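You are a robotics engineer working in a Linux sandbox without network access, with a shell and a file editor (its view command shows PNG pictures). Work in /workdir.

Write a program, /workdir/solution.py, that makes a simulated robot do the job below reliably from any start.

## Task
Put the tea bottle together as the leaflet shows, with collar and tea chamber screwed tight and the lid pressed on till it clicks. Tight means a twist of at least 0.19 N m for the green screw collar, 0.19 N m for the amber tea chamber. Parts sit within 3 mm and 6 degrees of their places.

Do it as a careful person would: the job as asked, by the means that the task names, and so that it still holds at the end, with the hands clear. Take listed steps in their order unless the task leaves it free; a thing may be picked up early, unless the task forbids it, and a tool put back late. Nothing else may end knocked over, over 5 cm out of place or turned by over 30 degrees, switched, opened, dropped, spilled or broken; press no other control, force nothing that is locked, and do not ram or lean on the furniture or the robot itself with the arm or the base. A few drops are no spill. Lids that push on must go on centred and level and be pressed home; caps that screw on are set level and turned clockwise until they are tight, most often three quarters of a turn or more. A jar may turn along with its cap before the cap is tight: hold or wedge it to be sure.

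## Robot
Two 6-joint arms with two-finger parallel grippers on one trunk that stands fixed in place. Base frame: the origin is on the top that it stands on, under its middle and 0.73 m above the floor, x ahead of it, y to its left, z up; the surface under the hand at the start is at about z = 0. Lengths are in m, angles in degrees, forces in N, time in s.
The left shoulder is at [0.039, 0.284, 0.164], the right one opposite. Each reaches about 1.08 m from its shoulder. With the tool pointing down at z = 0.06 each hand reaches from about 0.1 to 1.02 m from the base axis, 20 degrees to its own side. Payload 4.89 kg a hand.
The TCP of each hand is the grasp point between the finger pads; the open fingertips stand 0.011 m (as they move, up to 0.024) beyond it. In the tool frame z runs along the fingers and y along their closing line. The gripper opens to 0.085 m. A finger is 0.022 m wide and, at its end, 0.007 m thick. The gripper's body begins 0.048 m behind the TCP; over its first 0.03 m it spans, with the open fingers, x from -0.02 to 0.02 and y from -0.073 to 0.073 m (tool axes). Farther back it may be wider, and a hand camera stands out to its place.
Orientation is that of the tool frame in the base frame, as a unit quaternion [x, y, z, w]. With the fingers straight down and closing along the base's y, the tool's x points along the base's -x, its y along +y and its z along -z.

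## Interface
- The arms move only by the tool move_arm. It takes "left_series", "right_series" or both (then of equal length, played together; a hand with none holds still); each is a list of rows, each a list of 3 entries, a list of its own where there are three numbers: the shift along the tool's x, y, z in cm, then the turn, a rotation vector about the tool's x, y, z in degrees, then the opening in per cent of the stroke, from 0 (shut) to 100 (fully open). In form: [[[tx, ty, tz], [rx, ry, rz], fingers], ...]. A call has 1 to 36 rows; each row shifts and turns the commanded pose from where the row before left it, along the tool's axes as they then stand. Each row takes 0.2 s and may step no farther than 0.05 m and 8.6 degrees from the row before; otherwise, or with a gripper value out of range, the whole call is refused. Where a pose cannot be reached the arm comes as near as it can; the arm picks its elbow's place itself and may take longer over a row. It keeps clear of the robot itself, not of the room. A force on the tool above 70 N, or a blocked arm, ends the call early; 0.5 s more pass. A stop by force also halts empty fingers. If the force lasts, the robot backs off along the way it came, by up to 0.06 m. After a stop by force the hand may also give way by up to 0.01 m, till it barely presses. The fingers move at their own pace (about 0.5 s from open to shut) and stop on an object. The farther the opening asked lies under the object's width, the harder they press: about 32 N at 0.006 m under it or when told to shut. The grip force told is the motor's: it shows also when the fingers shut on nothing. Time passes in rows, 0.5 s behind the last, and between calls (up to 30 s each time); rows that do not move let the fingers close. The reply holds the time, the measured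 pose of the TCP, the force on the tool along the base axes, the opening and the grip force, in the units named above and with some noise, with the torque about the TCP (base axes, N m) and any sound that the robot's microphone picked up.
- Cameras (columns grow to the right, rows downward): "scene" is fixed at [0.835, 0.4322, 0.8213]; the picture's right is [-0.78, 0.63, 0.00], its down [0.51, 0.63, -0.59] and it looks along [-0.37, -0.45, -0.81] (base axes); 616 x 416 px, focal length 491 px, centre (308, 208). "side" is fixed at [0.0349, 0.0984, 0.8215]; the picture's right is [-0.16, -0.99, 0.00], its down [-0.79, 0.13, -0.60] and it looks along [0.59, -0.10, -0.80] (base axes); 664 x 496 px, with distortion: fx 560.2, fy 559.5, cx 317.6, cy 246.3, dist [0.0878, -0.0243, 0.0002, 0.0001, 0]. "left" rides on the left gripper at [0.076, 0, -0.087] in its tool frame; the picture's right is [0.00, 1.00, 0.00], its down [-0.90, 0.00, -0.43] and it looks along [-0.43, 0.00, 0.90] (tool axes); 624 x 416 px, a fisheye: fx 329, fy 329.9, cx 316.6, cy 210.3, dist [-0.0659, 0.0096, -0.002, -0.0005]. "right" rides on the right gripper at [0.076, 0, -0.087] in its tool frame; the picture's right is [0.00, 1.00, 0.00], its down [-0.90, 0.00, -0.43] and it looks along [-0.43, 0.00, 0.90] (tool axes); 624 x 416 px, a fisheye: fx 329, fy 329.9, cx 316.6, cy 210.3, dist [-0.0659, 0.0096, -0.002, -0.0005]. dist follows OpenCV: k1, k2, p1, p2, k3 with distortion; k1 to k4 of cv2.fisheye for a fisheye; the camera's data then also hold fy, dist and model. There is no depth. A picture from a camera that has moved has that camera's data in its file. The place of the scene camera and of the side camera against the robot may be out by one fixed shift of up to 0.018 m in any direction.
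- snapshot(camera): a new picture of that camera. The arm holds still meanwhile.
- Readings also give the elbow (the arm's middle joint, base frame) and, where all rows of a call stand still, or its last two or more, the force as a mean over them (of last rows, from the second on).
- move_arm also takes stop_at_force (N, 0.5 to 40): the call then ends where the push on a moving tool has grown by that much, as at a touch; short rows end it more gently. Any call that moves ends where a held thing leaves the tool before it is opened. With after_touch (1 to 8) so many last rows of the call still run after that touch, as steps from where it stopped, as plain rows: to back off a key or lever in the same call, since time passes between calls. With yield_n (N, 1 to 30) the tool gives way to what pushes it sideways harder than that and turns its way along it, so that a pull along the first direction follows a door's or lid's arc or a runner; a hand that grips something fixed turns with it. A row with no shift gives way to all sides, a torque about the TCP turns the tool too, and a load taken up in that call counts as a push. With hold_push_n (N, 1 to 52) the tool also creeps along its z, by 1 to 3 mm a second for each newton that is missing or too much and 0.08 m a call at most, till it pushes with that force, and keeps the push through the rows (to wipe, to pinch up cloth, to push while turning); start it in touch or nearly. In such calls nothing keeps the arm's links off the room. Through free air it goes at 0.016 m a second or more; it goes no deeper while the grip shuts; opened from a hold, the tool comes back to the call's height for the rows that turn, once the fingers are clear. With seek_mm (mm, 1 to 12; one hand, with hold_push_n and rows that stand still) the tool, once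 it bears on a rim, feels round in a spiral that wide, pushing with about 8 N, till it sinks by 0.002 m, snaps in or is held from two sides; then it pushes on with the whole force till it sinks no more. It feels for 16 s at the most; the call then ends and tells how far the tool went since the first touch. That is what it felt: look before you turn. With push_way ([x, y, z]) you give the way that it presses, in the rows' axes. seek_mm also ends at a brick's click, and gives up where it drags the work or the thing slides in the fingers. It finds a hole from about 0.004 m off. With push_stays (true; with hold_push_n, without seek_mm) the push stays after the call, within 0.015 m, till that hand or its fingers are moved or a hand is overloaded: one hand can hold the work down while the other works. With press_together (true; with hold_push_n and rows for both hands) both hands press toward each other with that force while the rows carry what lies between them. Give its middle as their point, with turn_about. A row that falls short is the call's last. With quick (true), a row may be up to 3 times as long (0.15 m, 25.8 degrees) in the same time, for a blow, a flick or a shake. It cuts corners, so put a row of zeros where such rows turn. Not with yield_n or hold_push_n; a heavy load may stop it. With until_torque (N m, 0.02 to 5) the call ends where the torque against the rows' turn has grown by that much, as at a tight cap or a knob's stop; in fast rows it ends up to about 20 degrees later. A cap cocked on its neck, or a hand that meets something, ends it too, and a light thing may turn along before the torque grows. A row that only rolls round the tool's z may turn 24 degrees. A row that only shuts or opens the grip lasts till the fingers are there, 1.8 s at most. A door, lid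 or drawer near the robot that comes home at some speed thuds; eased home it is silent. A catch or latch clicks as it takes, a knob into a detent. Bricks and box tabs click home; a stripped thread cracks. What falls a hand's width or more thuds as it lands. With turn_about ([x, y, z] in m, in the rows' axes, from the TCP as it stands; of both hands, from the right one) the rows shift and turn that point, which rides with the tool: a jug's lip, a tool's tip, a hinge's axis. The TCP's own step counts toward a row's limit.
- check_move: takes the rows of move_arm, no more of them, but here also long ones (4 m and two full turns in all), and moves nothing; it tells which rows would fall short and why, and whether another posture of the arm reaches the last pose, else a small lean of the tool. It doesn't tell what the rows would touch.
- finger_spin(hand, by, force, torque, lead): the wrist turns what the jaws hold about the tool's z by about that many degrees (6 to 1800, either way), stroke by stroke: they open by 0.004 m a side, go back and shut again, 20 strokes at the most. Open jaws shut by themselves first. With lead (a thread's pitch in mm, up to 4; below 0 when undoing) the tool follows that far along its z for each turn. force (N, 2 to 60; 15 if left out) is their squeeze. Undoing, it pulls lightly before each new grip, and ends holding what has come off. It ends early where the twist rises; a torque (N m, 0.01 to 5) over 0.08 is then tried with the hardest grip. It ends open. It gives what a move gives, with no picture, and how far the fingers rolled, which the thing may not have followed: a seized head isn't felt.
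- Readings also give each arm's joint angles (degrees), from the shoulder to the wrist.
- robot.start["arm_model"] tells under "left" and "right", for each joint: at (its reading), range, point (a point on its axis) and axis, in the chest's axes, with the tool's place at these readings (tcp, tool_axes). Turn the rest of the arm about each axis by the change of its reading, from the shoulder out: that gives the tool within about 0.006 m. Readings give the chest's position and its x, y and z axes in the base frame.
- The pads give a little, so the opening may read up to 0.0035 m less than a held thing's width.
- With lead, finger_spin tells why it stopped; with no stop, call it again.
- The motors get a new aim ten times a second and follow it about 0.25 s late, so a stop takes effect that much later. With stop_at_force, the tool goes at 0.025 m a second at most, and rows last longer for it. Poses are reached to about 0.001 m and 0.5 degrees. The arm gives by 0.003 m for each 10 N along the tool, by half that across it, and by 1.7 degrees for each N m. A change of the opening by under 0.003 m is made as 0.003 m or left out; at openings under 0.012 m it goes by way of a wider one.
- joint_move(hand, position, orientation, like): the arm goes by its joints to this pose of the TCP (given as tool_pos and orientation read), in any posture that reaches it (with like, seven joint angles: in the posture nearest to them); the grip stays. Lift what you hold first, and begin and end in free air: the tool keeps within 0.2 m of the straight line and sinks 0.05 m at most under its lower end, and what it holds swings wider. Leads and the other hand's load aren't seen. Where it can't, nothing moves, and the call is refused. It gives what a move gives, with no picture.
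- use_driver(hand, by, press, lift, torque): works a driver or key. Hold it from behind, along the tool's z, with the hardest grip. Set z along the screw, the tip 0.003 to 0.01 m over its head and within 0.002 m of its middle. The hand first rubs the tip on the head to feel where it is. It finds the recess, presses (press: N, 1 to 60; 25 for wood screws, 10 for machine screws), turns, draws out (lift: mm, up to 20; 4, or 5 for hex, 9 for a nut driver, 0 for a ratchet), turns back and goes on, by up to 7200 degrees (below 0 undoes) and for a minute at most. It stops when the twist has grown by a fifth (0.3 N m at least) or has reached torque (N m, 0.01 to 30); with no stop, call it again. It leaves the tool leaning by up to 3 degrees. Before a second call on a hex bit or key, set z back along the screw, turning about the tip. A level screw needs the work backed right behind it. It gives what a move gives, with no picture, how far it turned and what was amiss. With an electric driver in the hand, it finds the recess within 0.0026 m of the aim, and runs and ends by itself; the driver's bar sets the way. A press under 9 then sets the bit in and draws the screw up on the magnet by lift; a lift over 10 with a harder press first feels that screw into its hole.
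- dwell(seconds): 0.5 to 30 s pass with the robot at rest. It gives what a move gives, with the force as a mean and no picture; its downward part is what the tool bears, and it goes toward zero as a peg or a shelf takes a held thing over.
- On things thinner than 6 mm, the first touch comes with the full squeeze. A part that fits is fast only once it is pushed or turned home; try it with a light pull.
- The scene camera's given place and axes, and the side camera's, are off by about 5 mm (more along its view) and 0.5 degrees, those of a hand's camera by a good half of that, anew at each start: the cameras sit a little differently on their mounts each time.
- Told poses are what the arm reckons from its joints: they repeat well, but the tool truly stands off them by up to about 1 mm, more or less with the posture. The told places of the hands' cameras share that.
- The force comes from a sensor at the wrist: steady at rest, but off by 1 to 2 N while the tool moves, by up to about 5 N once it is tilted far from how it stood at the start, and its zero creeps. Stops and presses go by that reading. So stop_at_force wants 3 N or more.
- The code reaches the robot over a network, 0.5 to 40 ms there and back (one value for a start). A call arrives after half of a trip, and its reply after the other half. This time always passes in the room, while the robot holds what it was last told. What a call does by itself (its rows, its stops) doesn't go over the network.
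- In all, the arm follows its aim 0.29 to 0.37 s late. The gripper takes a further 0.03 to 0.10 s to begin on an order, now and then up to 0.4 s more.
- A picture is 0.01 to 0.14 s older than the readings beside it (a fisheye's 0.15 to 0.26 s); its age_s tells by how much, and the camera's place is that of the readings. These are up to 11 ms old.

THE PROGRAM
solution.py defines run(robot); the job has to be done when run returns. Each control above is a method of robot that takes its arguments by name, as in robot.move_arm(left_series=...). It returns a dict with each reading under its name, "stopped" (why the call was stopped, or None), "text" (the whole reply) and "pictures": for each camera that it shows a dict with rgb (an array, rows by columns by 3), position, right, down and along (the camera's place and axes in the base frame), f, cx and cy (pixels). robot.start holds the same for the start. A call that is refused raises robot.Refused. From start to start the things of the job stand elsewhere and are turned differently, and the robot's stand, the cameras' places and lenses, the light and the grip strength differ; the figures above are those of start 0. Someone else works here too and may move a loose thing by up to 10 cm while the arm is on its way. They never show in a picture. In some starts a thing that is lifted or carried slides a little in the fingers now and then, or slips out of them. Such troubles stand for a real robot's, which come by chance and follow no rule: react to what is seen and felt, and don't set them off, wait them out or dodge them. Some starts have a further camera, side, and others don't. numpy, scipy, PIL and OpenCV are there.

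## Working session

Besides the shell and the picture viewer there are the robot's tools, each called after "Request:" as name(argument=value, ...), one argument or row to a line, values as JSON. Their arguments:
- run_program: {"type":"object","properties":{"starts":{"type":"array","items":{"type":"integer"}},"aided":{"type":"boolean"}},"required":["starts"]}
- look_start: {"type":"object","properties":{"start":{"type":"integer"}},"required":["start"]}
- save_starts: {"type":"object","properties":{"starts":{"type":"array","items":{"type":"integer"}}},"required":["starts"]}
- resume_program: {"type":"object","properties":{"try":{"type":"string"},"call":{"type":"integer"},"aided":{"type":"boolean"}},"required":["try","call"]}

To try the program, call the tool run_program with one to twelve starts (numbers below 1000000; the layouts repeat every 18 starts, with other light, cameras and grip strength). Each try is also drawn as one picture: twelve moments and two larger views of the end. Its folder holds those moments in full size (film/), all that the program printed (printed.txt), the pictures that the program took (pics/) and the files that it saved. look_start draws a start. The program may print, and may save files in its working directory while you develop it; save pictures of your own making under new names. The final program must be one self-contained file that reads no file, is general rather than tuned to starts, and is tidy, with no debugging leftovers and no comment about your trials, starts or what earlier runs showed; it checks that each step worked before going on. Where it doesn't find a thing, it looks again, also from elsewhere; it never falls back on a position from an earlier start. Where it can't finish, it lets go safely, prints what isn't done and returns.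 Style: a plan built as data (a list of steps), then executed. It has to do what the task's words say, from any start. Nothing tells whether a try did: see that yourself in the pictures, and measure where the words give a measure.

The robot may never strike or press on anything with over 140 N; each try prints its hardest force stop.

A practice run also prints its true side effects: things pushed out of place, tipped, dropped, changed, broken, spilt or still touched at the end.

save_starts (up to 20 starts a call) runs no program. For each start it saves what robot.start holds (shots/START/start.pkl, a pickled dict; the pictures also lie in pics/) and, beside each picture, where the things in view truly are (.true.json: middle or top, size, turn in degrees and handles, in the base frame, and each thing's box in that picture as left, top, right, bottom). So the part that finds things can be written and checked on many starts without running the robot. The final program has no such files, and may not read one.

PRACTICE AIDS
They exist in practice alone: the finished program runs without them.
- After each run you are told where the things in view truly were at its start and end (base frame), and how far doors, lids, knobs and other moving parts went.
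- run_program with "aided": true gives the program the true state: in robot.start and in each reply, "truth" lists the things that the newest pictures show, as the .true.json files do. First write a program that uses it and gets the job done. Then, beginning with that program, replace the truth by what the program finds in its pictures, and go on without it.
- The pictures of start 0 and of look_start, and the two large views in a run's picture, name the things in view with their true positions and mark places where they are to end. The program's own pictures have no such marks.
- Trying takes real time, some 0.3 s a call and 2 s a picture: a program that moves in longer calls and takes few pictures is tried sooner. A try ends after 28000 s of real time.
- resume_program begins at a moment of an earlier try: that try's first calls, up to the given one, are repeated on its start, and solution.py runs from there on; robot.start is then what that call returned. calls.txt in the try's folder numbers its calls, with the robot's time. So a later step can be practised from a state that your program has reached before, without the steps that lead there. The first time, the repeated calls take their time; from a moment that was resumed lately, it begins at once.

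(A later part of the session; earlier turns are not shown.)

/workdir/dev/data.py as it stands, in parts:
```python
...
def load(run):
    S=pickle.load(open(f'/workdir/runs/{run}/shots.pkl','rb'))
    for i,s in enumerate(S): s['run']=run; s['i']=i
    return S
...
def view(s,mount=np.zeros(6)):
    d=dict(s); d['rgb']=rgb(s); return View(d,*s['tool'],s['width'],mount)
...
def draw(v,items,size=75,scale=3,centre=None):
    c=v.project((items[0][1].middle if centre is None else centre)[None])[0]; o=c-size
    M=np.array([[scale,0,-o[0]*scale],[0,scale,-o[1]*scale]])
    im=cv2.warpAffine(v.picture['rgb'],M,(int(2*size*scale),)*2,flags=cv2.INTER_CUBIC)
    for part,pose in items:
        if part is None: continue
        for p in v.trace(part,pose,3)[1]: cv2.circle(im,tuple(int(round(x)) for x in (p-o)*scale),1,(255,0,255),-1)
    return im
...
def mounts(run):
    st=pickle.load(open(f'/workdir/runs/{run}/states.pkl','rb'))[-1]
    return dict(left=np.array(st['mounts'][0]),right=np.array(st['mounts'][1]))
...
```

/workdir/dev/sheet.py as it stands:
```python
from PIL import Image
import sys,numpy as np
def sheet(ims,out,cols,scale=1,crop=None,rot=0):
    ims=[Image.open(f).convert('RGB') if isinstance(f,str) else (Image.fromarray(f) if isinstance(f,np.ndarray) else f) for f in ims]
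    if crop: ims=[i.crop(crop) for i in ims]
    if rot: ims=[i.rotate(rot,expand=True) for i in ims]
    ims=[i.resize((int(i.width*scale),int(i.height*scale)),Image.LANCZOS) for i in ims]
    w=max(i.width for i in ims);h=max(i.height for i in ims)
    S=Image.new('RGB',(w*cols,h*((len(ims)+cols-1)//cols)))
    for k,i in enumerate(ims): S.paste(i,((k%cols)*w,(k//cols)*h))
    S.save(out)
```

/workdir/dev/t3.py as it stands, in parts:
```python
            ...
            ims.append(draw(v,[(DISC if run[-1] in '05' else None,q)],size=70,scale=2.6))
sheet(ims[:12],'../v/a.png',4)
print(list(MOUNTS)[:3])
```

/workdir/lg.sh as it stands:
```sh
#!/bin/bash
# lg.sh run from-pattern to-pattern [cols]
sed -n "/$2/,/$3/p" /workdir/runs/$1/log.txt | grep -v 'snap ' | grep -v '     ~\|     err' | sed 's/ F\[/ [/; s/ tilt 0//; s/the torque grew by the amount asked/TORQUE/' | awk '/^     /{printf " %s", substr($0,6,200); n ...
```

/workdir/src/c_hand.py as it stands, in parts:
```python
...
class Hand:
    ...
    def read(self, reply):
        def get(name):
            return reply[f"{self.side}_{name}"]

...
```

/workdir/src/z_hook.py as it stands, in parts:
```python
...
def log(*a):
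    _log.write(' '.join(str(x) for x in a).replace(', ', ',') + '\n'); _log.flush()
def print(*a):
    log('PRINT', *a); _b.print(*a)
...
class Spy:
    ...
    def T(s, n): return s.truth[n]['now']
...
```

```bash
cd /workdir; cat > dev/fin.py <<'E'
import sys,glob,pickle,re,numpy as np
for d in sorted(glob.glob('/workdir/runs/'+sys.argv[1])):
    L=open(d+'/log.txt').read()
    S=pickle.load(open(d+'/shots.pkl','rb')); t=S[-1]['truth']
    tq=[m for m in re.findall(r'ut=0.36\|.*? T(\S+) .*',L)]
    ok=['torque' in m for m in re.findall(r'ut=0.36\|.*',L)]
    print(d.split('/')[-1],{n[:3]:t[n]['tilt'] for n in t if n in('disc','ring','basket','lid','collar','chamber','sleeve') and t[n]['tilt']},'T',tq,ok,'knob',re.findall(r'> knob_offset\s+(\S+ true \S+)',L),'snap',L.count('snap"')+L.count('heard: snap'),re.findall(r'cpu \d+',L), L.count('====='))
E
python3 dev/fin.py '034*'; ls runs/034_start201; grep -n -B3 -A8 'left the tool' runs/034_start201/log.txt | cut -c1-200 | head -80
```

```text
034_start200 {'dis': 6} T ['-0.03', '-0.03'] [True, True] knob ['2.5 true 7', '0.3 true 3'] snap 1 ['cpu 22'] 15
034_start201 {'sle': 180} T ['-0.02', '-0.04'] [True, True] knob ['0.2 true 0'] snap 1 ['cpu 54'] 17
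034_start202 {'dis': 4} T ['-0.06', '-0.05'] [True, True] knob ['2.4 true 7', '2.2 true 6', '2.0 true 6', '1.4 true 4'] snap 1 ['cpu 23'] 15
034_start203 {'dis': 1} T ['-0.04', '-0.05'] [True, True] knob ['0.4 true 1'] snap 1 ['cpu 22'] 15
034_start204 {'dis': 3} T ['-0.03', '-0.03'] [True, True] knob ['0.8 true 3'] snap 1 ['cpu 22'] 15
034_start205 {'dis': 3} T ['-0.04', '-0.03'] [True, True] knob ['3.0 true 8', '1.4 true 4', '0.5 true 2'] snap 1 ['cpu 27'] 16
034_start206 {'dis': 1} T ['-0.03', '-0.01'] [True, True] knob ['0.3 true 1'] snap 1 ['cpu 21'] 15
034_start207 {'dis': 2} T ['-0.02', '-0.03'] [True, True] knob ['0.2 true 2'] snap 1 ['cpu 22'] 15
034_start208 {'dis': 2} T ['-0.02', '-0.01'] [True, True] knob ['1.9 true 8', '0.7 true 2'] snap 1 ['cpu 22'] 15
034_start209 {} T ['-0.02', '-0.02'] [True, True] knob ['0.2 true 0'] snap 1 ['cpu 22'] 15
034_start210 {'dis': 4} T ['-0.05', '-0.04'] [True, True] knob ['2.4 true 6', '0.9 true 3'] snap 1 ['cpu 22'] 15
034_start211 {'dis': 3} T ['-0.06', '-0.05'] [True, True] knob ['0.6 true 3'] snap 1 ['cpu 23'] 15
calls.txt
film
film.png
log.txt
pics
printed.txt
shots.pkl
solution.py
states.pkl
72-#67 t112 L n3 | 272.2 252.0 72.8 h165 l0.3 F[-0.1,-0.5,1.5] T0.01 c0.0 w5.3 g19.6 
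73-     ~ sleeve [0.266,0.227,0.035] tilt 1 yaw -96.0
74--- line_up 
75:#68 t113 L n6 | 272.2 252.3 184.2 h165 l0.1 F[-0.1,0.3,0.2] T-0.01 c0.0 w0.0 g16.1 r5: the held thing left the tool
76-     ~ sleeve [0.268,0.237,0.038] tilt 9 yaw -96.0
77-PRINT slide the sleeve onto the body: a part slipped out of the fingers
78--- let_go 
79-#69 t114 L n3 | 272.1 251.8 184.0 h165 l0.2 F[0.2,0.2,-0.1] T-0.01 c12.0 w12.0 g0.1 
80-#70 t116 L n4 | 271.9 251.9 224.0 h165 l0.2 F[0.3,-0.4,-0.3] T0.00 c12.0 w12.0 g0.1 
81-===== put sleeve
82--- approach sleeve
83--- search sleeve
--
108-     ~ sleeve [0.274,0.235,0.193] tilt 9 yaw -93.0
109-#92 t161 L n31 | 269.8 242.1 209.5 h60 l53.0 F[-1.6,3.1,-2.2] T0.37 c30.0 w31.9 g3.3 
110-     ~ sleeve [0.257,0.231,0.199] tilt 92 yaw 160.0
111:#93 t163 L n6 | 269.3 241.9 66.5 h60 l52.9 F[-1.7,4.0,-0.2] T0.34 c30.0 w30.8 g2.4 r6: the held thing left the tool
112-     ~ sleeve [0.258,0.23,0.033] tilt 90 yaw 151.0
113-PRINT slide the sleeve onto the body: a part slipped out of the fingers
114--- let_go 
115-#94 t164 L n4 | 269.0 242.0 106.3 h60 l52.9 F[-1.2,2.9,-2.5] T0.30 c30.0 w30.8 g1.9 
116-     ~ sleeve [0.257,0.231,0.073] tilt 90 yaw 150.0
117-===== put sleeve
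118--- approach sleeve
119--- search sleeve
```

```bash
cd /workdir; sed -n 60,175p runs/034_start201/log.txt | grep -v snap | cut -c1-170; ./lg.sh 034_start200 'straighten' 'zzz' | cut -c1-160; grep -n '~ disc' runs/034_start200/log.txt
```

```text
#56 t100 R n18 | 470.7 -290.5 349.6 h179 l0.5 F[-0.4,0.7,0.4] T-0.01 c85.0 w85.1 g0.1 
     > choose sleeve left h165 p0 room 15.0 at [270. 251.  73.]
#58 t102 L n8 | 270.3 251.1 347.6 h165 l0.5 F[0.8,-0.2,0.8] T0.02 c55.0 w55.2 g0.1 
#59 t104 L n9 | 269.4 250.2 107.3 h165 l0.3 F[0.1,-0.7,1.3] T0.01 c55.0 w55.2 g0.0 
     > spot sleeve [265.  227.1  34.6] tilt 0.0 sc 0.47 ERR [1.  0.1 0.6] ttilt 0
#62 t106 L n1 | 271.6 252.0 107.7 h165 l0.3 F[-0.1,-0.4,1.2] T0.00 c55.0 w55.2 g0.1 
     > spot sleeve [265.  227.   34.6] tilt 0.0 sc 0.47 ERR [ 1.  -0.   0.6] ttilt 0
-- take sleeve
#65 t109 L n1 | 272.1 252.2 92.4 h165 l0.3 F[0.1,0.2,0.8] T0.03 c18.0 w18.5 g0.1 
#66 t110 L n4 saf=4.0| 272.2 252.1 72.7 h165 l0.3 F[-0.2,-0.1,1.0] T0.01 c18.0 w18.5 g0.0 
#67 t112 L n3 | 272.2 252.0 72.8 h165 l0.3 F[-0.1,-0.5,1.5] T0.01 c0.0 w5.3 g19.6 
     ~ sleeve [0.266,0.227,0.035] tilt 1 yaw -96.0
-- line_up 
#68 t113 L n6 | 272.2 252.3 184.2 h165 l0.1 F[-0.1,0.3,0.2] T-0.01 c0.0 w0.0 g16.1 r5: the held thing left the tool
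     ~ sleeve [0.268,0.237,0.038] tilt 9 yaw -96.0
PRINT slide the sleeve onto the body: a part slipped out of the fingers
-- let_go 
#69 t114 L n3 | 272.1 251.8 184.0 h165 l0.2 F[0.2,0.2,-0.1] T-0.01 c12.0 w12.0 g0.1 
#70 t116 L n4 | 271.9 251.9 224.0 h165 l0.2 F[0.3,-0.4,-0.3] T0.00 c12.0 w12.0 g0.1 
===== put sleeve
-- approach sleeve
-- search sleeve
#71 t117 L n1 | 272.0 252.1 250.1 h165 l0.2 F[0.5,-0.4,0.4] T0.00 c85.0 w85.1 g0.1 
#72 t121 L n18 | 265.6 227.7 249.9 h46 l0.2 F[0.4,0.6,0.5] T0.01 c85.0 w85.1 g0.2 
#73 t122 L n1 | 264.8 227.5 250.0 h45 l0.4 F[0.6,0.1,0.1] T0.00 c85.0 w85.1 g0.1 
#76 t128 L n19 | 264.6 227.3 250.3 h165 l0.3 F[-0.1,-0.1,0.4] T0.01 c85.0 w85.1 g0.0 
#77 t128 L n1 | 265.3 227.8 250.2 h165 l0.3 F[-0.1,-0.1,0.6] T0.00 c85.0 w85.1 g0.1 
#80 t134 L n19 | 265.5 227.9 250.0 h285 l0.2 F[0.3,-0.1,-0.2] T0.00 c85.0 w85.1 g0.0 
#81 t135 L n1 | 265.3 226.4 250.0 h285 l0.2 F[0.1,0.6,0.2] T-0.01 c85.0 w85.1 g0.1 
     > search sleeve [268.6 236.3  39.5] tilt 172.9 sc 0.49 ERR [ 0.6 -0.7  1.5] ttilt 9
-- stand_up sleeve
     > choose sleeve left h258 p30 room 15.0 at [270. 245.  55.]
-- take sleeve
#85 t144 L n8 | 269.7 244.8 250.3 h259 l29.8 F[-1.3,1.2,-1.0] T0.11 c72.0 w72.0 g0.1 
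#86 t146 L n6 | 270.4 244.3 96.3 h258 l29.9 F[-0.6,1.5,-0.5] T0.10 c72.0 w72.0 g0.1 
#87 t148 L n9 saf=4.0| 270.2 244.1 54.9 h258 l29.9 F[-0.7,1.3,-0.9] T0.08 c72.0 w72.0 g0.0 
#88 t151 L n3 | 270.0 244.6 55.4 h258 l29.9 F[-0.8,1.6,0.0] T0.08 c30.0 w31.9 g3.3 
     ~ sleeve [0.274,0.235,0.038] tilt 9 yaw -93.0
#89 t152 L n4 | 269.8 244.4 105.5 h258 l29.9 F[-0.9,2.2,-2.1] T0.11 c30.0 w31.9 g2.5 
     ~ sleeve [0.274,0.234,0.088] tilt 9 yaw -93.0
-- set_down 
     > choose sleeve left h60 p-53 room -1.6 at [270. 243.  45.]
#91 t154 L n5 | 270.2 245.3 209.9 h258 l30.1 F[-0.5,1.5,-1.9] T0.07 c30.0 w31.9 g2.8 
     ~ sleeve [0.274,0.235,0.193] tilt 9 yaw -93.0
#92 t161 L n31 | 269.8 242.1 209.5 h60 l53.0 F[-1.6,3.1,-2.2] T0.37 c30.0 w31.9 g3.3 
     ~ sleeve [0.257,0.231,0.199] tilt 92 yaw 160.0
#93 t163 L n6 | 269.3 241.9 66.5 h60 l52.9 F[-1.7,4.0,-0.2] T0.34 c30.0 w30.8 g2.4 r6: the held thing left the tool
     ~ sleeve [0.258,0.23,0.033] tilt 90 yaw 151.0
PRINT slide the sleeve onto the body: a part slipped out of the fingers
-- let_go 
#94 t164 L n4 | 269.0 242.0 106.3 h60 l52.9 F[-1.2,2.9,-2.5] T0.30 c30.0 w30.8 g1.9 
     ~ sleeve [0.257,0.231,0.073] tilt 90 yaw 150.0
===== put sleeve
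-- approach sleeve
-- search sleeve
#95 t166 L n6 | 269.0 242.1 250.5 h60 l52.8 F[-0.6,3.8,-2.6] T0.33 c85.0 w85.1 g0.1 
     ~ sleeve [0.241,0.237,0.034] tilt 90 yaw -34.0
#96 t169 L n10 | 262.5 228.5 250.1 h45 l0.3 F[0.3,0.2,0.4] T-0.01 c85.0 w85.1 g0.2 
#97 t169 L n1 | 262.1 229.6 250.3 h46 l0.4 F[0.0,0.7,0.8] T0.01 c85.0 w85.1 g0.0 
#100 t175 L n18 | 262.0 229.5 250.1 h166 l0.3 F[0.2,-0.2,0.3] T0.02 c85.0 w85.1 g0.0 
#101 t175 L n1 | 262.0 229.5 250.1 h165 l0.2 F[0.5,-0.1,0.2] T0.02 c85.0 w85.1 g0.1 
#104 t181 L n19 | 262.0 229.4 249.8 h286 l0.5 F[-0.1,-0.1,0.9] T0.02 c85.0 w85.1 g0.0 
#105 t182 L n1 | 262.0 229.3 249.8 h286 l0.1 F[-0.1,0.0,0.2] T0.03 c85.0 w85.1 g0.0 
     > search sleeve [241.2 237.1  33.5] tilt 89.9 sc 0.54 ERR [ 0.2  0.1 -0.5] ttilt 90
-- stand_up sleeve
     > choose sleeve left h56 p-15 room 15.0 at [243. 240.  50.]
-- take sleeve
#109 t196 L n33 | 242.7 240.5 249.7 h56 l15.0 F[-0.1,0.4,-0.6] T0.05 c72.0 w72.5 g0.1 
#110 t198 L n7 | 242.4 239.9 86.0 h56 l15.1 F[-0.4,1.6,0.0] T0.09 c72.0 w72.5 g0.1 
#111 t199 L n3 | 243.6 240.3 85.4 h56 l15.1 F[0.0,0.6,-0.4] T0.05 c72.0 w72.5 g0.0 
#112 t201 L n8 saf=4.0| 243.6 240.3 49.6 h56 l15.2 F[-0.3,0.7,0.5] T0.05 c72.0 w72.5 g0.1 
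#113 t203 L n3 | 243.9 240.2 50.3 h56 l15.2 F[-0.7,1.1,2.4] T0.03 c30.0 w31.6 g3.4 
#114 t204 L n4 | 243.0 240.3 100.1 h56 l15.0 F[-0.5,1.6,-1.1] T0.08 c30.0 w31.1 g3.3 
     ~ sleeve [0.24,0.236,0.084] tilt 90 yaw -34.0
-- set_down 
     > choose sleeve left h240 p52 room 15.0 at [269. 242.  54.]
#116 t206 L n5 | 243.5 240.9 209.9 h56 l15.0 F[-0.8,0.4,-1.5] T0.05 c30.0 w31.1 g2.9 
     ~ sleeve [0.241,0.237,0.194] tilt 90 yaw -34.0
#117 t212 L n29 | 269.8 241.0 209.6 h240 l52.2 F[-1.4,3.0,-2.6] T0.33 c30.0 w31.1 g3.3 
     ~ sleeve [0.263,0.23,0.198] tilt 18 yaw -154.0
#118 t214 L n6 | 269.3 241.8 74.2 h240 l52.1 F[-1.0,3.6,-1.3] T0.36 c30.0 w31.1 g2.4 
     ~ sleeve [0.263,0.231,0.062] tilt 18 yaw -155.0
#119 t216 L n6 saf=3.0| 268.9 242.2 52.7 h240 l52.0 F[-1.2,3.2,-2.5] T0.34 c30.0 w31.1 g2.6 r6: TOUCH
     ~ sleeve [0.263,0.233,0.042] tilt 14 yaw -155.0
#120 t217 L n3 | 269.7 242.9 52.7 h240 l52.0 F[-1.5,2.9,-2.0] T0.35 c72.0 w72.5 g0.0 
     ~ sleeve [0.267,0.235,0.038] tilt 9 yaw -154.0
#121 t219 L n5 | 269.2 242.5 102.8 h240 l52.0 F[-1.3,2.9,-2.9] T0.31 c72.0 w72.5 g0.1 
-- search sleeve
#122 t221 L n6 | 268.4 242.3 250.7 h240 l51.9 F[-1.6,3.3,-2.5] T0.39 c85.0 w85.1 g0.1 
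#123 t227 L n29 | 263.2 230.4 249.8 h46 l0.1 F[0.2,-0.2,0.5] T0.00 c85.0 w85.1 g0.0 
#124 t228 L n1 | 262.7 231.2 249.9 h46 l0.1 F[0.1,-0.2,1.1] T0.00 c85.0 w85.1 g0.1 
#127 t233 L n19 | 262.8 231.3 250.4 h166 l0.2 F[0.1,-0.4,0.8] T-0.01 c85.0 w85.1 g0.0 
#128 t234 L n1 | 262.8 231.3 250.3 h166 l0.2 F[-0.1,-0.1,0.6] T-0.01 c85.0 w85.1 g0.0 
#131 t240 L n19 | 262.8 231.0 250.0 h286 l0.4 F[0.6,0.3,0.9] T0.01 c85.0 w85.1 g0.1 
#132 t240 L n1 | 262.8 230.9 249.9 h286 l0.1 F[0.3,0.1,0.7] T0.00 c85.0 w85.1 g0.1 
     > search sleeve [267.  235.9  39. ] tilt 170.9 sc 0.56 ERR [-0.   0.9  1. ] ttilt 9
-- stand_up sleeve
     > choose sleeve left h262 p30 room 15.0 at [268. 244.  55.]
-- take sleeve
#136 t250 L n8 | 268.0 243.7 250.0 h262 l30.0 F[-1.0,2.2,-1.3] T0.11 c72.0 w72.5 g0.1 
#137 t252 L n6 | 268.0 244.4 97.6 h262 l30.0 F[-1.7,2.0,-0.7] T0.16 c72.0 w72.5 g0.1 
#138 t254 L n9 saf=4.0| 267.9 244.5 54.3 h262 l29.8 F[-1.2,1.7,-0.4] T0.12 c72.0 w72.5 g0.1 
#139 t256 L n3 | 267.9 244.8 54.7 h262 l30.0 F[-1.5,1.5,-0.7] T0.12 c30.0 w31.1 g3.2 
#140 t258 L n4 | 267.8 244.6 104.8 h262 l30.0 F[-1.2,1.9,-2.0] T0.10 c30.0 w31.1 g3.6 
     ~ sleeve [0.267,0.235,0.088] tilt 9 yaw -155.0

===== straighten disc
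#427 t602 L n9 | 571.1 -45.9 245.7 h149 l0.1 [0.3,0.3,0.0] T0.00 c85.0 w85.2 g0.1 
#428 t603 L n1 | 569.9 -46.4 240.5 h149 l0.3 [0.9,0.1,0.5] T-0.01 c85.0 w85.2 g0.2  > knob_offset  2.5 true 7
#431 t605 L n1 | 570.2 -46.2 250.4 h149 l0.1 [0.3,0.0,0.1] T-0.02 c85.0 w85.2 g0.2 
#432 t608 L n11 | 481.7 31.6 251.0 h215 l0.3 [0.4,0.1,-0.1] T0.00 c85.0 w85.2 g0.1 
#433 t608 L n1 | 482.4 30.7 234.7 h215 l0.3 [0.0,-0.4,0.6] T0.00 c85.0 w85.2 g0.1 
#434 t610 L n5 | 482.3 31.3 209.9 h216 l20.0 [1.6,-1.8,0.9] T-0.01 c85.0 w85.2 g0.1 
#435 t613 L n11 saf=3.0| 492.1 16.1 161.9 h215 l20.0 [1.9,-1.5,0.9] T-0.03 c85.0 w85.2 g0.0 
#436 t614 L n2 saf=3.0| 489.9 21.0 162.9 h215 l20.0 [1.6,-2.0,0.6] T-0.02 c85.0 w85.2 g0.1 
#437 t615 L n1 saf=3.0| 492.0 17.3 163.1 h215 l20.0 [1.8,-1.7,0.8] T-0.03 c85.0 w85.2 g0.0 
#438 t617 L n6 | 482.7 30.6 209.4 h215 l20.0 [2.1,-1.7,0.6] T-0.04 c85.0 w85.2 g0.2 
#439 t619 L n5 | 481.6 31.0 234.8 h216 l0.0 [0.1,-0.2,0.1] T-0.02 c85.0 w85.2 g0.1 
#440 t620 L n1 | 481.6 31.0 240.9 h216 l0.0 [0.5,0.0,0.4] T-0.01 c85.0 w85.2 g0.0 
#441 t622 L n11 | 570.1 -46.3 240.4 h148 l0.1 [0.3,0.7,0.5] T-0.01 c85.0 w85.2 g0.1 
#442 t623 L n1 | 571.0 -45.5 241.7 h149 l0.2 [0.3,0.3,0.2] T-0.02 c85.0 w85.2 g0.1  > knob_offset  0.3 true 3
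===== put lid
-- approach lid > choose lid left h165 p0 room 15.0 at [466. 222.  33.]
#446 t626 L n1 | 571.0 -45.5 250.5 h149 l0.5 [0.5,0.2,0.2] T0.00 c66.0 w66.5 g0.0 
#447 t629 L n10 | 465.5 222.4 250.3 h165 l0.5 [0.7,0.1,0.6] T0.01 c66.0 w66.5 g0.0 
#448 t631 L n7 | 465.3 222.7 68.5 h165 l0.3 [0.2,0.3,0.5] T0.00 c66.0 w66.5 g0.0  > spot lid [466.6 221.4  15. ].0 sc 0.60 ERR [ 1.6  0.4 -0. ] ttilt 0
#451 t633 L n1 | 466.6 221.2 67.3 h165 l0.3 [0.5,0.2,0.9] T-0.01 c66.0 w66.5 g0.0  > spot lid [466.5 221.3  15. ].0 sc 0.59 ERR [ 1.5  0.3 -0. ] ttilt 0
-- take lid
#454 t635 L n1 | 466.1 220.8 45.7 h165 l0.5 [0.7,0.3,0.6] T-0.01 c66.0 w66.5 g0.0 
#455 t636 L n3 | 467.0 221.4 45.6 h165 l0.5 [0.3,-0.5,0.5] T0.01 c66.0 w66.5 g0.1 
#456 t637 L n3 | 466.7 221.3 46.0 h165 l0.5 [0.6,0.1,0.7] T0.00 c66.0 w66.5 g0.1 
#457 t639 L n3 saf=4.0| 466.8 221.2 32.5 h165 l0.5 [0.3,-0.1,0.6] T0.01 c66.0 w66.5 g0.1 
#458 t640 L n3 | 466.6 220.7 33.6 h165 l0.4 [-0.8,0.6,7.0] T0.02 c46.0 w53.6 g26.9 
-- line_up 
#459 t642 L n8 | 466.3 220.9 246.1 h165 l0.4 [0.3,0.1,-0.1] T-0.01 c46.0 w53.6 g26.7 
#460 t645 L n9 | 562.0 -40.6 246.1 h149 l0.4 [0.5,0.0,0.4] T-0.02 c46.0 w53.6 g26.2 
#461 t646 L n1 | 561.4 -40.4 247.6 h149 l0.5 [0.1,0.0,-0.3] T-0.02 c46.0 w53.6 g26.3  > measure_load  lid [561.7 -39.6 228.9].4 sc 0.55 ERR [1.7 0.4 0.9] ttilt 
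#464 t648 L n1 | 562.8 -41.5 247.0 h149 l0.1 [0.3,-0.1,0.1] T0.01 c46.0 w53.6 g26.2  > measure_load  lid [562.7 -40.9 228.5].3 sc 0.55 ERR [1.7 0.1 0.5] ttilt 0
#467 t651 L n4 | 510.4 -9.9 246.8 h149 l0.3 [0.6,-0.1,0.3] T-0.01 c46.0 w53.6 g26.3 
#468 t652 L n1 | 510.2 -10.0 233.2 h149 l0.2 [0.4,0.2,0.5] T0.01 c46.0 w53.6 g27.0 
#469 t653 L n3 | 510.8 -10.9 233.2 h149 l0.2 [0.1,0.2,0.4] T0.00 c46.0 w53.6 g26.7 
#470 t654 L n3 | 510.4 -10.0 232.5 h149 l0.2 [0.4,0.0,0.3] T0.01 c46.0 w53.6 g26.4  > line_up  [ 0.1 -0.6 26.6]
-- lower lid
#471 t656 L n4 saf=4.0| 510.5 -10.2 221.4 h149 l0.1 [0.2,0.5,1.7] T0.02 c46.0 w53.6 g26.9 r4: TOUCH
#472 t657 L n3 | 510.5 -10.2 221.3 h149 l0.1 [0.6,0.2,0.4] T0.02 c66.0 w66.8 g0.0 
#473 t658 L n1 | 510.6 -10.2 236.0 h149 l0.1 [0.5,-0.1,0.2] T-0.01 c66.0 w66.8 g0.0 
-- inspect lid
#474 t659 L n1 | 510.3 -10.2 255.7 h149 l0.4 [0.3,0.0,-0.1] T-0.02 c85.0 w85.2 g0.0 
#475 t661 L n9 | 507.8 9.7 255.5 h99 l0.1 [0.6,-0.6,0.1] T0.01 c85.0 w85.2 g0.1 
#476 t662 L n1 | 507.1 10.3 255.4 h99 l0.1 [0.8,-0.1,0.4] T0.00 c85.0 w85.2 g0.1 
#479 t667 L n16 | 491.8 -16.0 255.2 h199 l0.3 [0.6,0.3,0.6] T0.00 c85.0 w85.2 g0.1  > spot_bottle  0.5 [510.3  -9.4  62.5].0 sc 0.53 ERR [ 1.3  0.6 -0.5] ttilt 
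===== press lid
#482 t670 L n1 | 510.6 -9.5 255.5 h198 l0.3 [0.3,-0.2,0.1] T0.00 c0.0 w0.0 g25.6 
#483 t671 L n3 | 510.6 -9.5 255.6 h198 l0.3 [0.1,-0.2,0.0] T0.00 c0.0 w0.0 g26.3 
#484 t672 L n1 | 509.9 -9.0 241.9 h198 l0.3 [0.5,-0.1,0.4] T-0.01 c0.0 w0.0 g25.7 
#485 t674 L n3 saf=4.0| 510.2 -9.0 234.3 h198 l0.3 [0.5,0.3,1.6] T0.00 c0.0 w0.0 g24.3 r3: TOUCH
#486 t676 L n8 push=20.0| 510.6 -9.2 232.9 h198 l0.3 [-1.0,0.8,19.6] T0.00 c0.0 w0.0 g23.8 heard: snap
#487 t677 L n1 | 510.4 -9.0 253.1 h198 l0.4 [0.6,0.4,0.0] T-0.03 c0.0 w0.0 g25.2 
-- inspect lid
#488 t681 L n16 | 506.5 9.8 254.7 h99 l0.3 [0.4,-0.1,0.3] T0.00 c85.0 w85.2 g0.2 
#489 t682 L n1 | 507.5 10.6 253.7 h99 l0.3 [0.1,0.0,0.5] T0.01 c85.0 w85.2 g0.1 
#492 t687 L n16 | 491.1 -15.0 253.6 h198 l0.3 [0.5,0.3,0.4] T0.02 c85.0 w85.2 g0.0  > spot_bottle  0.2 [510.5  -9.4  62.5].0 sc 0.51 ERR [ 0.5  0.6 -0.5] ttilt 
#495 t689 L n4 | 491.1 -15.0 330.3 h198 l0.3 [0.2,-0.4,-0.1] T-0.02 c85.0 w85.2 g0.1 
#496 t692 L n10 | 469.7 289.6 350.6 h180 l0.5 [0.4,-0.6,0.3] T-0.02 c85.0 w85.2 g0.0 
PRINT the bottle is put together
cpu 22
381:     ~ disc [0.564,0.235,0.19] tilt 0 yaw 98.0
383:     ~ disc [0.557,-0.042,0.189] tilt 0 yaw 67.0
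389:     ~ disc [0.555,-0.043,0.19] tilt 0 yaw 66.0
394:     ~ disc [0.504,-0.011,0.19] tilt 0 yaw 66.0
396:     ~ disc [0.503,-0.011,0.175] tilt 0 yaw 66.0
401:     ~ disc [0.504,-0.011,0.156] tilt 2 yaw 66.0
403:     ~ disc [0.505,-0.012,0.156] tilt 4 yaw 66.0
474:     ~ disc [0.506,-0.011,0.156] tilt 6 yaw 65.0
493:     ~ disc [0.508,-0.011,0.156] tilt 7 yaw 59.0
515:     ~ disc [0.51,-0.011,0.155] tilt 7 yaw 40.0
549:     ~ disc [0.51,-0.01,0.156] tilt 3 yaw 37.0
598:     ~ disc [0.51,-0.011,0.155] tilt 6 yaw 36.0
```

```bash
cd /workdir; sed -n 585,600p runs/034_start200/log.txt | cut -c1-150; cat > dev/dt.py <<'E'
import sys,glob,pickle,re,numpy as np
for d in sorted(glob.glob('/workdir/runs/'+sys.argv[1])):
    S=pickle.load(open(d+'/shots.pkl','rb')); o='';last=None
    for s in S:
        t=s['truth'].get('disc')
        if not t or t['centre'][2]<0.1 or t['centre'][2]>0.16: continue
        if s['tag']!=last: o+=' |'+s['tag'][:3]+s['tag'].split()[-1][:2]+':'; last=s['tag']
        o+=str(t['tilt']) if 'disc' in s['seen'] else '.'
    print(d[-12:],o)
E
python3 dev/dt.py '034*';  python3 dev/dt.py '028*'; python3 - <<'E'
import pickle
S=pickle.load(open('/workdir/runs/034_start200/shots.pkl','rb'));print(S[-1]['truth']['disc'],S[-1]['truth']['sleeve'])
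E
```

```text
#464 t648 L n1 | 562.8 -41.5 247.0 h149 l0.1 F[0.3,-0.1,0.1] T0.01 c46.0 w53.6 g26.2 
#466 snap left [70] line_up 
     > measure_load  lid [562.7 -40.9 228.5] tilt 0.3 sc 0.55 ERR [1.7 0.1 0.5] ttilt 0
     > spot_bottle  0.2 [510.6  -9.7  62.5] tilt 0.0 sc 0.52 ERR [ 0.6  0.3 -0.5] ttilt 0
#467 t651 L n4 | 510.4 -9.9 246.8 h149 l0.3 F[0.6,-0.1,0.3] T-0.01 c46.0 w53.6 g26.3 
     ~ lid [0.509,-0.009,0.228] tilt 1 yaw 81.0
#468 t652 L n1 | 510.2 -10.0 233.2 h149 l0.2 F[0.4,0.2,0.5] T0.01 c46.0 w53.6 g27.0 
     ~ lid [0.509,-0.01,0.214] tilt 0 yaw 81.0
#469 t653 L n3 | 510.8 -10.9 233.2 h149 l0.2 F[0.1,0.2,0.4] T0.00 c46.0 w53.6 g26.7 
#470 t654 L n3 | 510.4 -10.0 232.5 h149 l0.2 F[0.4,0.0,0.3] T0.01 c46.0 w53.6 g26.4 
     > line_up  [ 0.1 -0.6 26.6]
-- lower lid
#471 t656 L n4 saf=4.0| 510.5 -10.2 221.4 h149 l0.1 F[0.2,0.5,1.7] T0.02 c46.0 w53.6 g26.9 r4: TOUCH
     ~ disc [0.51,-0.011,0.155] tilt 6 yaw 36.0
     ~ lid [0.509,-0.01,0.202] tilt 0 yaw 81.0
#472 t657 L n3 | 510.5 -10.2 221.3 h149 l0.1 F[0.6,0.2,0.4] T0.02 c66.0 w66.8 g0.0 
034_start200  |insdi:44 |appch:44 |linli:44 |insch:55 |scrch:5677 |insch:77 |strdi:73 |appli:33 |linli:33 |insli:6666
034_start201  |insdi:22 |appch:22 |linli:22 |insch:22 |scrch:2220 |insch:00 |strdi:0 |appli:00 |linli:00 |insli:0000
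034_start202  |insdi:55 |appch:55 |linli:55 |insch:55 |scrch:5777 |insch:77 |strdi:7664 |appli:44 |linli:44 |insli:4444
034_start203  |insdi:00 |appch:00 |linli:00 |insch:00 |scrch:0011 |insch:11 |strdi:1 |appli:11 |linli:11 |insli:1111
034_start204  |insdi:00 |appch:00 |linli:00 |insch:22 |scrch:2333 |insch:33 |strdi:3 |appli:33 |linli:33 |insli:3333
034_start205  |insdi:66 |appch:66 |linli:66 |insch:55 |scrch:5668 |insch:88 |strdi:842 |appli:22 |linli:22 |insli:2233
034_start206  |insdi:00 |appch:00 |linli:00 |insch:11 |scrch:1101 |insch:11 |strdi:1 |appli:11 |linli:11 |insli:1111
034_start207  |insdi:22 |appch:22 |linli:22 |insch:11 |scrch:1111 |insch:22 |strdi:2 |appli:22 |linli:22 |insli:2222
034_start208  |insdi:00 |appch:00 |linli:00 |insch:88 |scrch:8888 |insch:88 |strdi:82 |appli:22 |linli:22 |insli:2222
034_start209  |insdi:22 |appch:22 |linli:22 |insch:22 |scrch:2222 |insch:00 |strdi:0 |appli:00 |linli:00 |insli:0000
034_start210  |insdi:44 |appch:44 |linli:44 |insch:55 |scrch:5666 |insch:66 |strdi:63 |appli:33 |linli:33 |insli:3344
034_start211  |insdi:00 |appch:000 |linli:00 |insch:00 |scrch:0002 |insch:33 |strdi:3 |appli:33 |linli:33 |insli:3333
s/028_start2  |insdi:333333 |appch:33 |linch:33 |insch:33 |scrch:3322 |insch:33 |appli:33 |linli:33 |insli:3333
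s/028_start3  |insdi:0022 |appch:22 |linch:222 |insch:22 |scrch:2444 |insch:44 |appli:44 |linli:44 |insli:4444
s/028_start4  |insdi:8822 |appch:22 |linch:22 |insch:22 |scrch:2222 |insch:22 |appli:22 |linli:22 |insli:2222
s/028_start5  |insdi:00 |appch:00 |seach:00000 |linch:00 |insch:22 |scrch:2233 |insch:44 |appli:44 |linli:44 |insli:44 |seali:444444444444444444444444444444444444444444444444444444444444444444444444444444444444444444444444444444444444444
s/028_start7  |insdi:22 |appch:22 |linch:22 |insch:22 |scrch:2200 |insch:00 |appli:00 |linli:00 |insli:0000
s/028_start8  |insdi:442222888844 |appch:44 |linch:44 |insch:55 |linch:22 |insch:22 |linch:222233 |insch:33 |linch:33 |insch:44 |linch:3366677 |insch:55 |seach:55555555555555
{'name': 'steel sieve disc', 'centre': [0.51, -0.011, 0.155], 'size': [0.037, 0.037, 0.031], 'yaw': 36.0, 'tilt': 6, 'foot_top_z': [0.138, 0.173]} {'name': 'teal grip sleeve', 'centre': [0.51, -0.01, 0.038], 'size': [0.056, 0.056, 0.055], 'yaw': 25.0, 'tilt': 0, 'foot_top_z': [0.01, 0.065]}
```

```bash
cd /workdir/dev; cat > t1.py <<'E'
from data import *
run='034_start200'
S=load(run);M=mounts(run)
ims=[]
for s in S:
    if s['tag'] in('inspect lid',) or (s['tag']=='inspect collar' and s['i']>38) or s['tag']=='straighten disc' or (s['tag']=='line_up ' and 42<s['i']<50):
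        v=view(s,M[s['cam']]); c=np.array(s['truth']['body']['centre']); c[2]=0.16
        im=draw(v,[(None,None)],70,2.3,c); cv2.putText(im,'%d %s'%(s['i'],s['tag']),(3,14),0,.45,(255,255,0)); ims.append(im)
sheet(ims[:12],'../v/a.png',4)
E
python3 t1.py
```

```text
(no output)
```

View /workdir/v/a.png

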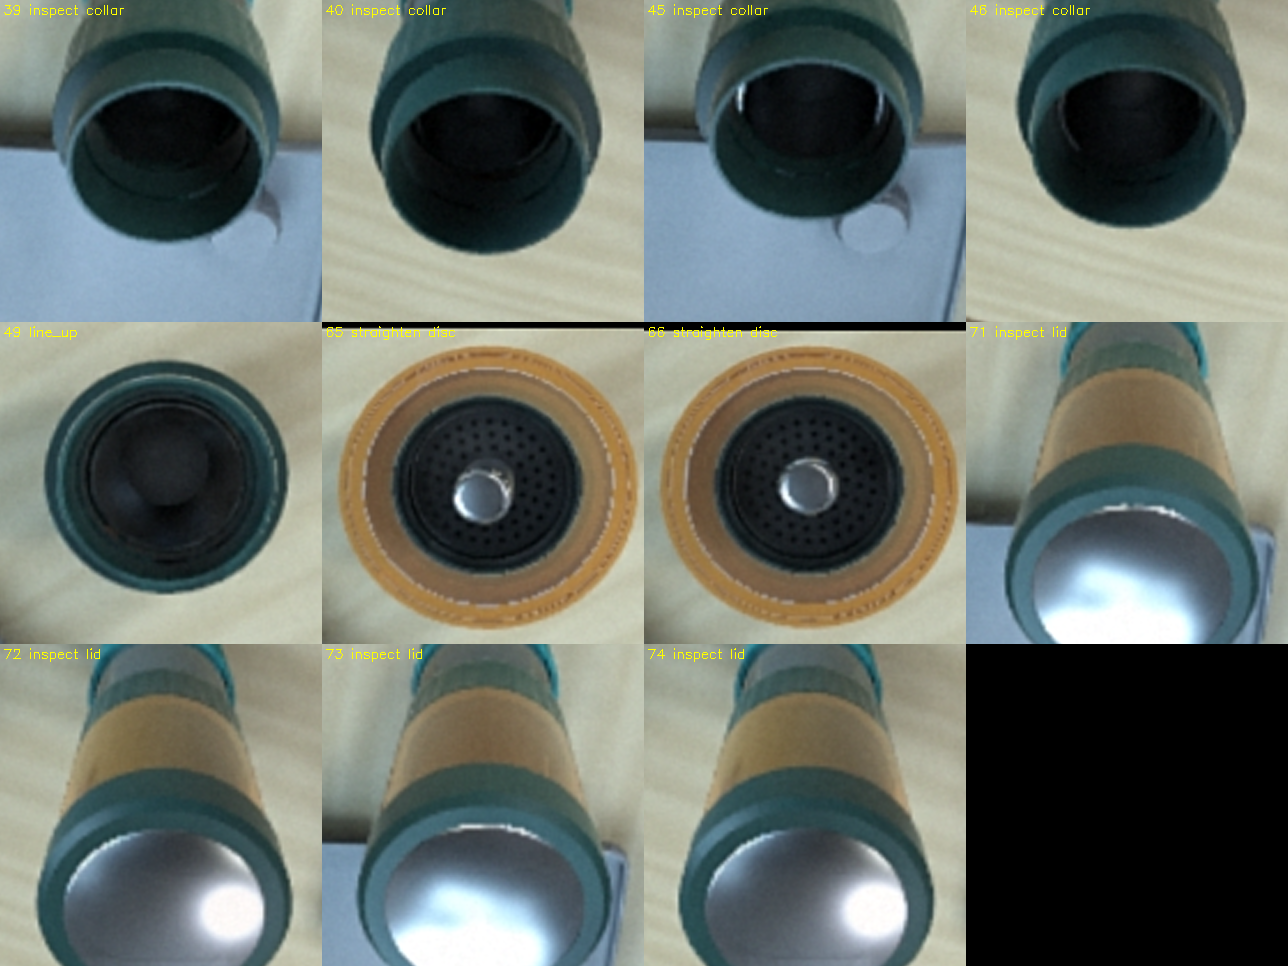

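```bash
cd /workdir; for f in $(grep -l 'left the tool' runs/0[0-3]*/log.txt | grep -v '033_\|034_start201'); do echo "## $f"; grep -B3 -A2 'left the tool' $f | grep -v 'snap\|PRINT\|^--' | sed 's/F\[.*\] T\S*//' | cut -c1-120 | head -24; done | head -150
```

```text
## runs/008_start0/log.txt
t4.2 left go [0.4465 0.087  0.1617] | p [0.4466,0.0869,0.1617] z [ 0.28  -0.771 -0.573] F [1.4,-0.2,-0.8] T [-0.07,0.06,
t7.3 right go [ 0.478 -0.158  0.2  ] | p [0.4779,-0.1581,0.2001] z [-0.006 -0.    -1.   ] F [0.0,-0.2,0.8] T [0.04,-0.01
t8.6 right go [ 0.478  -0.158   0.0848] | p [0.4805,-0.1582,0.0886] z [ 0.013  0.001 -1.   ] F [1.9,-1.0,10.0] T [0.03,-
t10.6 right grip 32.94117647058823  | p [0.4814,-0.158,0.0921] z [ 0.03   0.004 -1.   ] F [0.9,-0.8,6.6] T [0.12,-0.07,0
t11.5 right go [ 0.478 -0.158  0.23 ] | p [0.4804,-0.1586,0.1359] z [ 0.018  0.007 -1.   ] F [-0.6,0.0,0.0] T [0.01,-0.1
t14.6 right go [ 0.488 -0.027  0.22 ] | p [0.4881,-0.0269,0.2199] z [ 0.004 -0.    -1.   ] F [-0.1,-0.1,-0.6] T [0.02,-0
t18.4 right go [ 0.488 -0.027  0.14 ] | p [0.4882,-0.0264,0.1485] z [ 0.002  0.    -1.   ] F [-0.4,-0.2,2.2] T [0.03,-0.
t25.1 right go [ 0.578  -0.154   0.0367] | p [0.578,-0.1542,0.0375] z [-0.002  0.002 -1.   ] F [-0.4,-0.1,0.2] T [0.02,-
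t26.8 right grip 45.88235294117647  | p [0.578,-0.1542,0.0373] z [ 0.004 -0.004 -1.   ] F [-0.3,-0.1,0.6] T [0.04,-0.05,
   TRUTH orange seal ring [0.578,-0.154,0.021] yaw 92.0 tilt 2 [0.018,0.024] 
t28.0 right go [ 0.578 -0.154  0.07 ] | p [0.5783,-0.1538,0.0557] z [-0.002  0.002 -1.   ] F [-0.2,-0.1,0.0] T [0.03,-0.
   TRUTH orange seal ring [0.578,-0.154,0.021] yaw 92.0 tilt 0 [0.019,0.023] 
t29.5 right go [ 0.578 -0.154  0.2  ] | p [0.5782,-0.1541,0.2004] z [ 0.004  0.004 -1.   ] F [0.2,0.1,-0.1] T [-0.03,0.0
## runs/008_start1/log.txt
t25.3 right go [ 0.568  -0.219   0.0367] | p [0.5675,-0.2196,0.0361] z [-0.    -0.006 -1.   ] F [-0.3,-0.4,0.4] T [0.04,
t26.9 right grip 40.0  | p [0.5675,-0.2196,0.036] z [-0.    -0.006 -1.   ] F [-0.3,-0.3,0.5] T [0.03,-0.05,0.01] w 0.041
   TRUTH orange seal ring [0.568,-0.219,0.021] yaw 87.0 tilt 1 [0.018,0.023] 
t28.1 right go [ 0.568 -0.219  0.07 ] | p [0.5681,-0.2192,0.0528] z [-0.004  0.    -1.   ] F [0.2,-1.2,-1.0] T [0.15,0.0
   TRUTH orange seal ring [0.569,-0.218,0.025] yaw 90.0 tilt 0 [0.023,0.027] 
t29.6 right go [ 0.568 -0.219  0.2  ] | p [0.5674,-0.2179,0.2003] z [-0.002  0.    -1.   ] F [-0.6,-0.5,-0.8] T [0.06,-0
## runs/009_start6/log.txt
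t16.0 right up | p [0.5715,-0.1631,0.0423] z [-0.003 -0.002 -1.   ] F [0.3,-0.4,0.7] T [0.04,0.03,0.02] w 0.0403 gf 3.2 
   TRUTH orange seal ring [0.571,-0.163,0.023] yaw 77.0 tilt 3 [0.02,0.026] 
   TRUTH grey tea bottle tray [0.514,-0.189,0.012] yaw 78.0 tilt 0 [0.0,0.023] 
t17.4 right up | p [0.5714,-0.1634,0.0445] z [-0.003 -0.002 -1.   ] F [0.1,-0.3,0.3] T [0.03,0.02,-0.01] w 0.04 gf 2.8 s
   TRUTH orange seal ring [0.571,-0.163,0.024] yaw 77.0 tilt 2 [0.021,0.027] 
   TRUTH grey tea bottle tray [0.514,-0.189,0.012] yaw 78.0 tilt 0 [0.0,0.023] 
## runs/018_start102/log.txt
     = basket [0.469,-0.066,0.161] tilt 0 yaw 100.0
     = body [0.469,-0.066,0.063] tilt 0 yaw 67.0
#67 t84 R n12 saf=4| 469.2 -65.9 165.0 h207 l0.3  c28.0 w26.5 g0.1 r9: the held thing left the tool
     ~ basket [0.468,-0.067,0.107] tilt 0 yaw 95.0
     err [0.2 0.1]
## runs/018_start104/log.txt
     ~ chamber [0.562,0.19,0.066] tilt 0 yaw 91.0
     = chamber [0.562,0.19,0.066] tilt 0 yaw 91.0
#199 t272 L n7 | 561.6 189.9 223.6 h170 l0.3  c40.0 w40.3 g0.2 r6: the held thing left the tool
     ~ chamber [0.555,0.14,0.038] tilt 79 yaw 175.0
#200 t275 L n8 | 532.7 -15.4 248.5 h150 l0.3  c40.0 w40.3 g0.1 
## runs/018_start107/log.txt
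     ~ lid [0.248,-0.223,0.044] tilt 0 yaw -81.0
     = lid [0.248,-0.223,0.044] tilt 0 yaw -81.0
#251 t341 R n7 | 247.3 -223.3 213.3 h197 l0.4  c44.0 w44.0 g0.1 r6: the held thing left the tool
     ~ lid [0.235,-0.178,0.015] tilt 180 yaw 116.0
#252 t343 R n10 | 213.7 80.5 251.7 h238 l0.3  c44.0 w44.0 g0.0 
## runs/019_start0/log.txt
     ~ ring [0.579,-0.154,0.021] tilt 2 yaw 93.0
SEE grip tool [-1.7  0.5 15.7] home [-1.7  0.4 -0.2] tilt 1.4 sc 0.66 w 0.0408 gf 6.0 true [ 0.579 -0.154  0.021] 2
#98 t101 R n4 | 577.2 -153.9 45.0 h194 l0.4  c38.8 w39.3 g0.8 r4: the held thing left the tool
     ~ ring [0.578,-0.154,0.021] tilt 0 yaw 92.0
#114 t117 R n3 | 576.9 -153.6 37.2 h194 l0.2  c38.0 w40.5 g8.6 
SEE grip tool [-1.7  0.4 17. ] home [-1.6  0.7  1.1] tilt 2.1 sc 0.64 w 0.0405 gf 8.5 true [ 0.578 -0.153  0.021] 1
#117 t119 R n4 | 576.8 -154.0 45.0 h194 l0.2  c38.0 w37.2 g0.4 r4: the held thing left the tool
     ~ ring [0.578,-0.153,0.022] tilt 3 yaw 89.0
     ~ ring [0.578,-0.153,0.021] tilt 1 yaw 89.0
## runs/019_start3/log.txt
#71 t81 L n3 | 152.3 168.9 37.2 h141 l0.3  c40.0 w41.6 g3.7 
SEE grip tool [ 0.  -0.3 16.2] home [-0.  -0.1  0.3] tilt 1.1 sc 0.62 w 0.0416 gf 3.8 true [0.153 0.169 0.021] 0
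#74 t83 L n4 | 152.5 168.9 45.6 h141 l0.2  c40.0 w39.9 g0.0 r4: the held thing left the tool
     ~ ring [0.152,0.169,0.024] tilt 0 yaw -95.0
     ~ ring [0.153,0.169,0.021] tilt 0 yaw -92.0
#87 t95 L n3 | 152.4 168.8 37.1 h141 l0.1  c39.4 w41.3 g5.1 
SEE grip tool [-0.1 -0.1 16. ] home [-0.2 -0.   0.2] tilt 1.1 sc 0.64 w 0.0413 gf 5.2 true [0.153 0.169 0.021] 0
#90 t97 L n4 | 152.6 168.8 44.5 h141 l0.2  c39.4 w39.6 g0.9 r4: the held thing left the tool
     ~ ring [0.153,0.169,0.023] tilt 1 yaw -92.0
#106 t113 L n3 | 152.4 168.4 37.7 h141 l0.1  c38.8 w41.3 g5.8 
SEE grip tool [-0.4  0.1 17. ] home [-0.7 -0.1  0.6] tilt 1.8 sc 0.64 w 0.0413 gf 5.7 true [0.152 0.168 0.021] 1
#109 t116 L n4 | 152.7 168.4 45.4 h141 l0.2  c38.8 w38.9 g0.1 r4: the held thing left the tool
SEE lift8 tool [ 0.3 -0.  24.6] home [-0.3 -0.1  0.5] tilt 1.1 sc 0.62 w 0.0389 gf 0.0 true [0.153 0.168 0.021] 0
#122 t127 L n3 | 152.2 168.8 37.1 h141 l0.2  c38.0 w41.3 g8.8 
SEE grip tool [-1.1 -0.3 16.7] home [-1.1 -0.3  1. ] tilt 1.7 sc 0.64 w 0.0413 gf 8.0 true [0.152 0.168 0.021] 1
#125 t130 L n4 | 152.2 168.8 45.2 h141 l0.2  c38.0 w38.0 g0.5 r4: the held thing left the tool
     ~ ring [0.152,0.168,0.022] tilt 4 yaw -91.0
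     ~ ring [0.152,0.167,0.021] tilt 6 yaw -90.0
## runs/026_start0/log.txt
#65 t109 R n4 saf=4.0| 461.6 -215.0 73.2 h225 l0.2  c18.0 w18.0 g0.1 
#66 t110 R n3 | 461.6 -215.0 73.1 h225 l0.2  c0.0 w4.7 g29.7 
#67 t112 R n6 | 461.0 -215.6 211.4 h225 l0.3  c0.0 w0.0 g24.8 r6: the held thing left the tool
     ~ sleeve [0.468,-0.221,0.034] tilt 0 yaw 93.0
## runs/028_start2/log.txt
#199 t265 R n15 | 501.8 -12.8 173.7 h165 l0.3  c36.2 w36.7 g0.1 
#200 t267 R n6 saf=15.0| 502.8 -12.3 155.3 h165 l0.6  c36.2 w33.6 g18.8 r6: TOUCH
     ~ ring [0.502,-0.013,0.13] tilt 1 yaw 113.0
#201 t268 R n1 | 502.3 -12.5 170.6 h165 l0.4  c36.2 w36.5 g0.1 r1: the held thing left the tool
## runs/028_start5/log.txt
#340 t468 L n7 saf=4.0| 476.6 89.5 59.5 h150 l0.3  c64.0 w64.5 g0.1 
#341 t470 L n3 | 476.6 89.5 59.5 h150 l0.3  c44.0 w50.4 g22.5 
#342 t472 L n7 | 476.1 89.8 188.5 h150 l0.5  c44.0 w44.3 g0.0 r5: the held thing left the tool
     ~ chamber [0.477,0.096,0.037] tilt 0 yaw 107.0
     > measure_held lid [543.1 -73.8 228.9] tilt 0.3 sc 0.64 ERR [ 1.1 -0.8  0.9] ttilt 0
     > spot_bottle  0.2 [493.7 -39.6  62.5] tilt 0.0 sc 0.53 ERR [ 0.7 -0.6 -0.5] ttilt 0
#474 t673 L n4 | 494.2 -39.5 249.8 h146 l0.5  c46.0 w46.4 g0.0 r4: the held thing left the tool
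     ~ lid [0.533,-0.116,0.015] tilt 163 yaw -56.0
## runs/028_start8/log.txt
#318 t434 L n15 | 205.4 -13.7 173.2 h80 l0.2  c36.2 w36.4 g0.1 
#319 t436 L n6 saf=15.0| 206.4 -14.4 154.4 h81 l0.1  c36.2 w33.1 g13.5 r6: TOUCH
     ~ ring [0.206,-0.014,0.129] tilt 0 yaw -101.0
#320 t436 L n1 | 205.3 -13.7 172.6 h81 l0.3  c36.2 w34.6 g0.0 r1: the held thing left the tool
## runs/034_start205/log.txt
#326 t440 R n5 saf=4.0| 148.3 -230.7 47.8 h210 l13.6  c30.0 w30.4 g0.0 head pan,tilt: [-0.5,69.1]
#327 t441 R n3 | 148.4 -230.7 47.8 h210 l13.6  c0.0 w11.5 g23.8 head pan,tilt: [-0.5,69.1]
#328 t443 R n7 | 147.7 -231.1 195.1 h210 l13.5  c0.0 w0.0 g17.9 head pan,tilt: [-0.5,69.1] r6: the held thing left the t
     ~ disc [0.125,-0.218,0.022] tilt 0 yaw -78.0
```

```bash
cd /workdir/dev; cat > t1.py <<'E'
from data import *
ims=[]
for run in ('033_start0','033_start3'):
    S=load(run);M=mounts(run);done=[]
    for s in S:
        if not s['tag'].startswith('search'): continue
        n=s['tag'].split()[1]
        if n not in ('basket','disc','lid') or n not in s['seen']: continue
        t=s['truth'][n]; key=(n,tuple(np.round(t['centre'],2)),t['tilt']//10)
        v=view(s,M[s['cam']]); c=np.array(t['centre'])
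        if done.count(key)>=2 or np.linalg.norm(c-v.eye)>0.42 or t['tilt']==0 and n!='disc': continue
        done.append(key)
        im=draw(v,[(None,None)],50,2.1,c); cv2.putText(im,'%s %d %s %d'%(run[-1],s['i'],n,t['tilt']),(3,14),0,.45,(255,0,255)); ims.append(im)
print(len(ims));sheet(ims[:30],'../v/a.png',6)
E
python3 t1.py
```

```text
24
```

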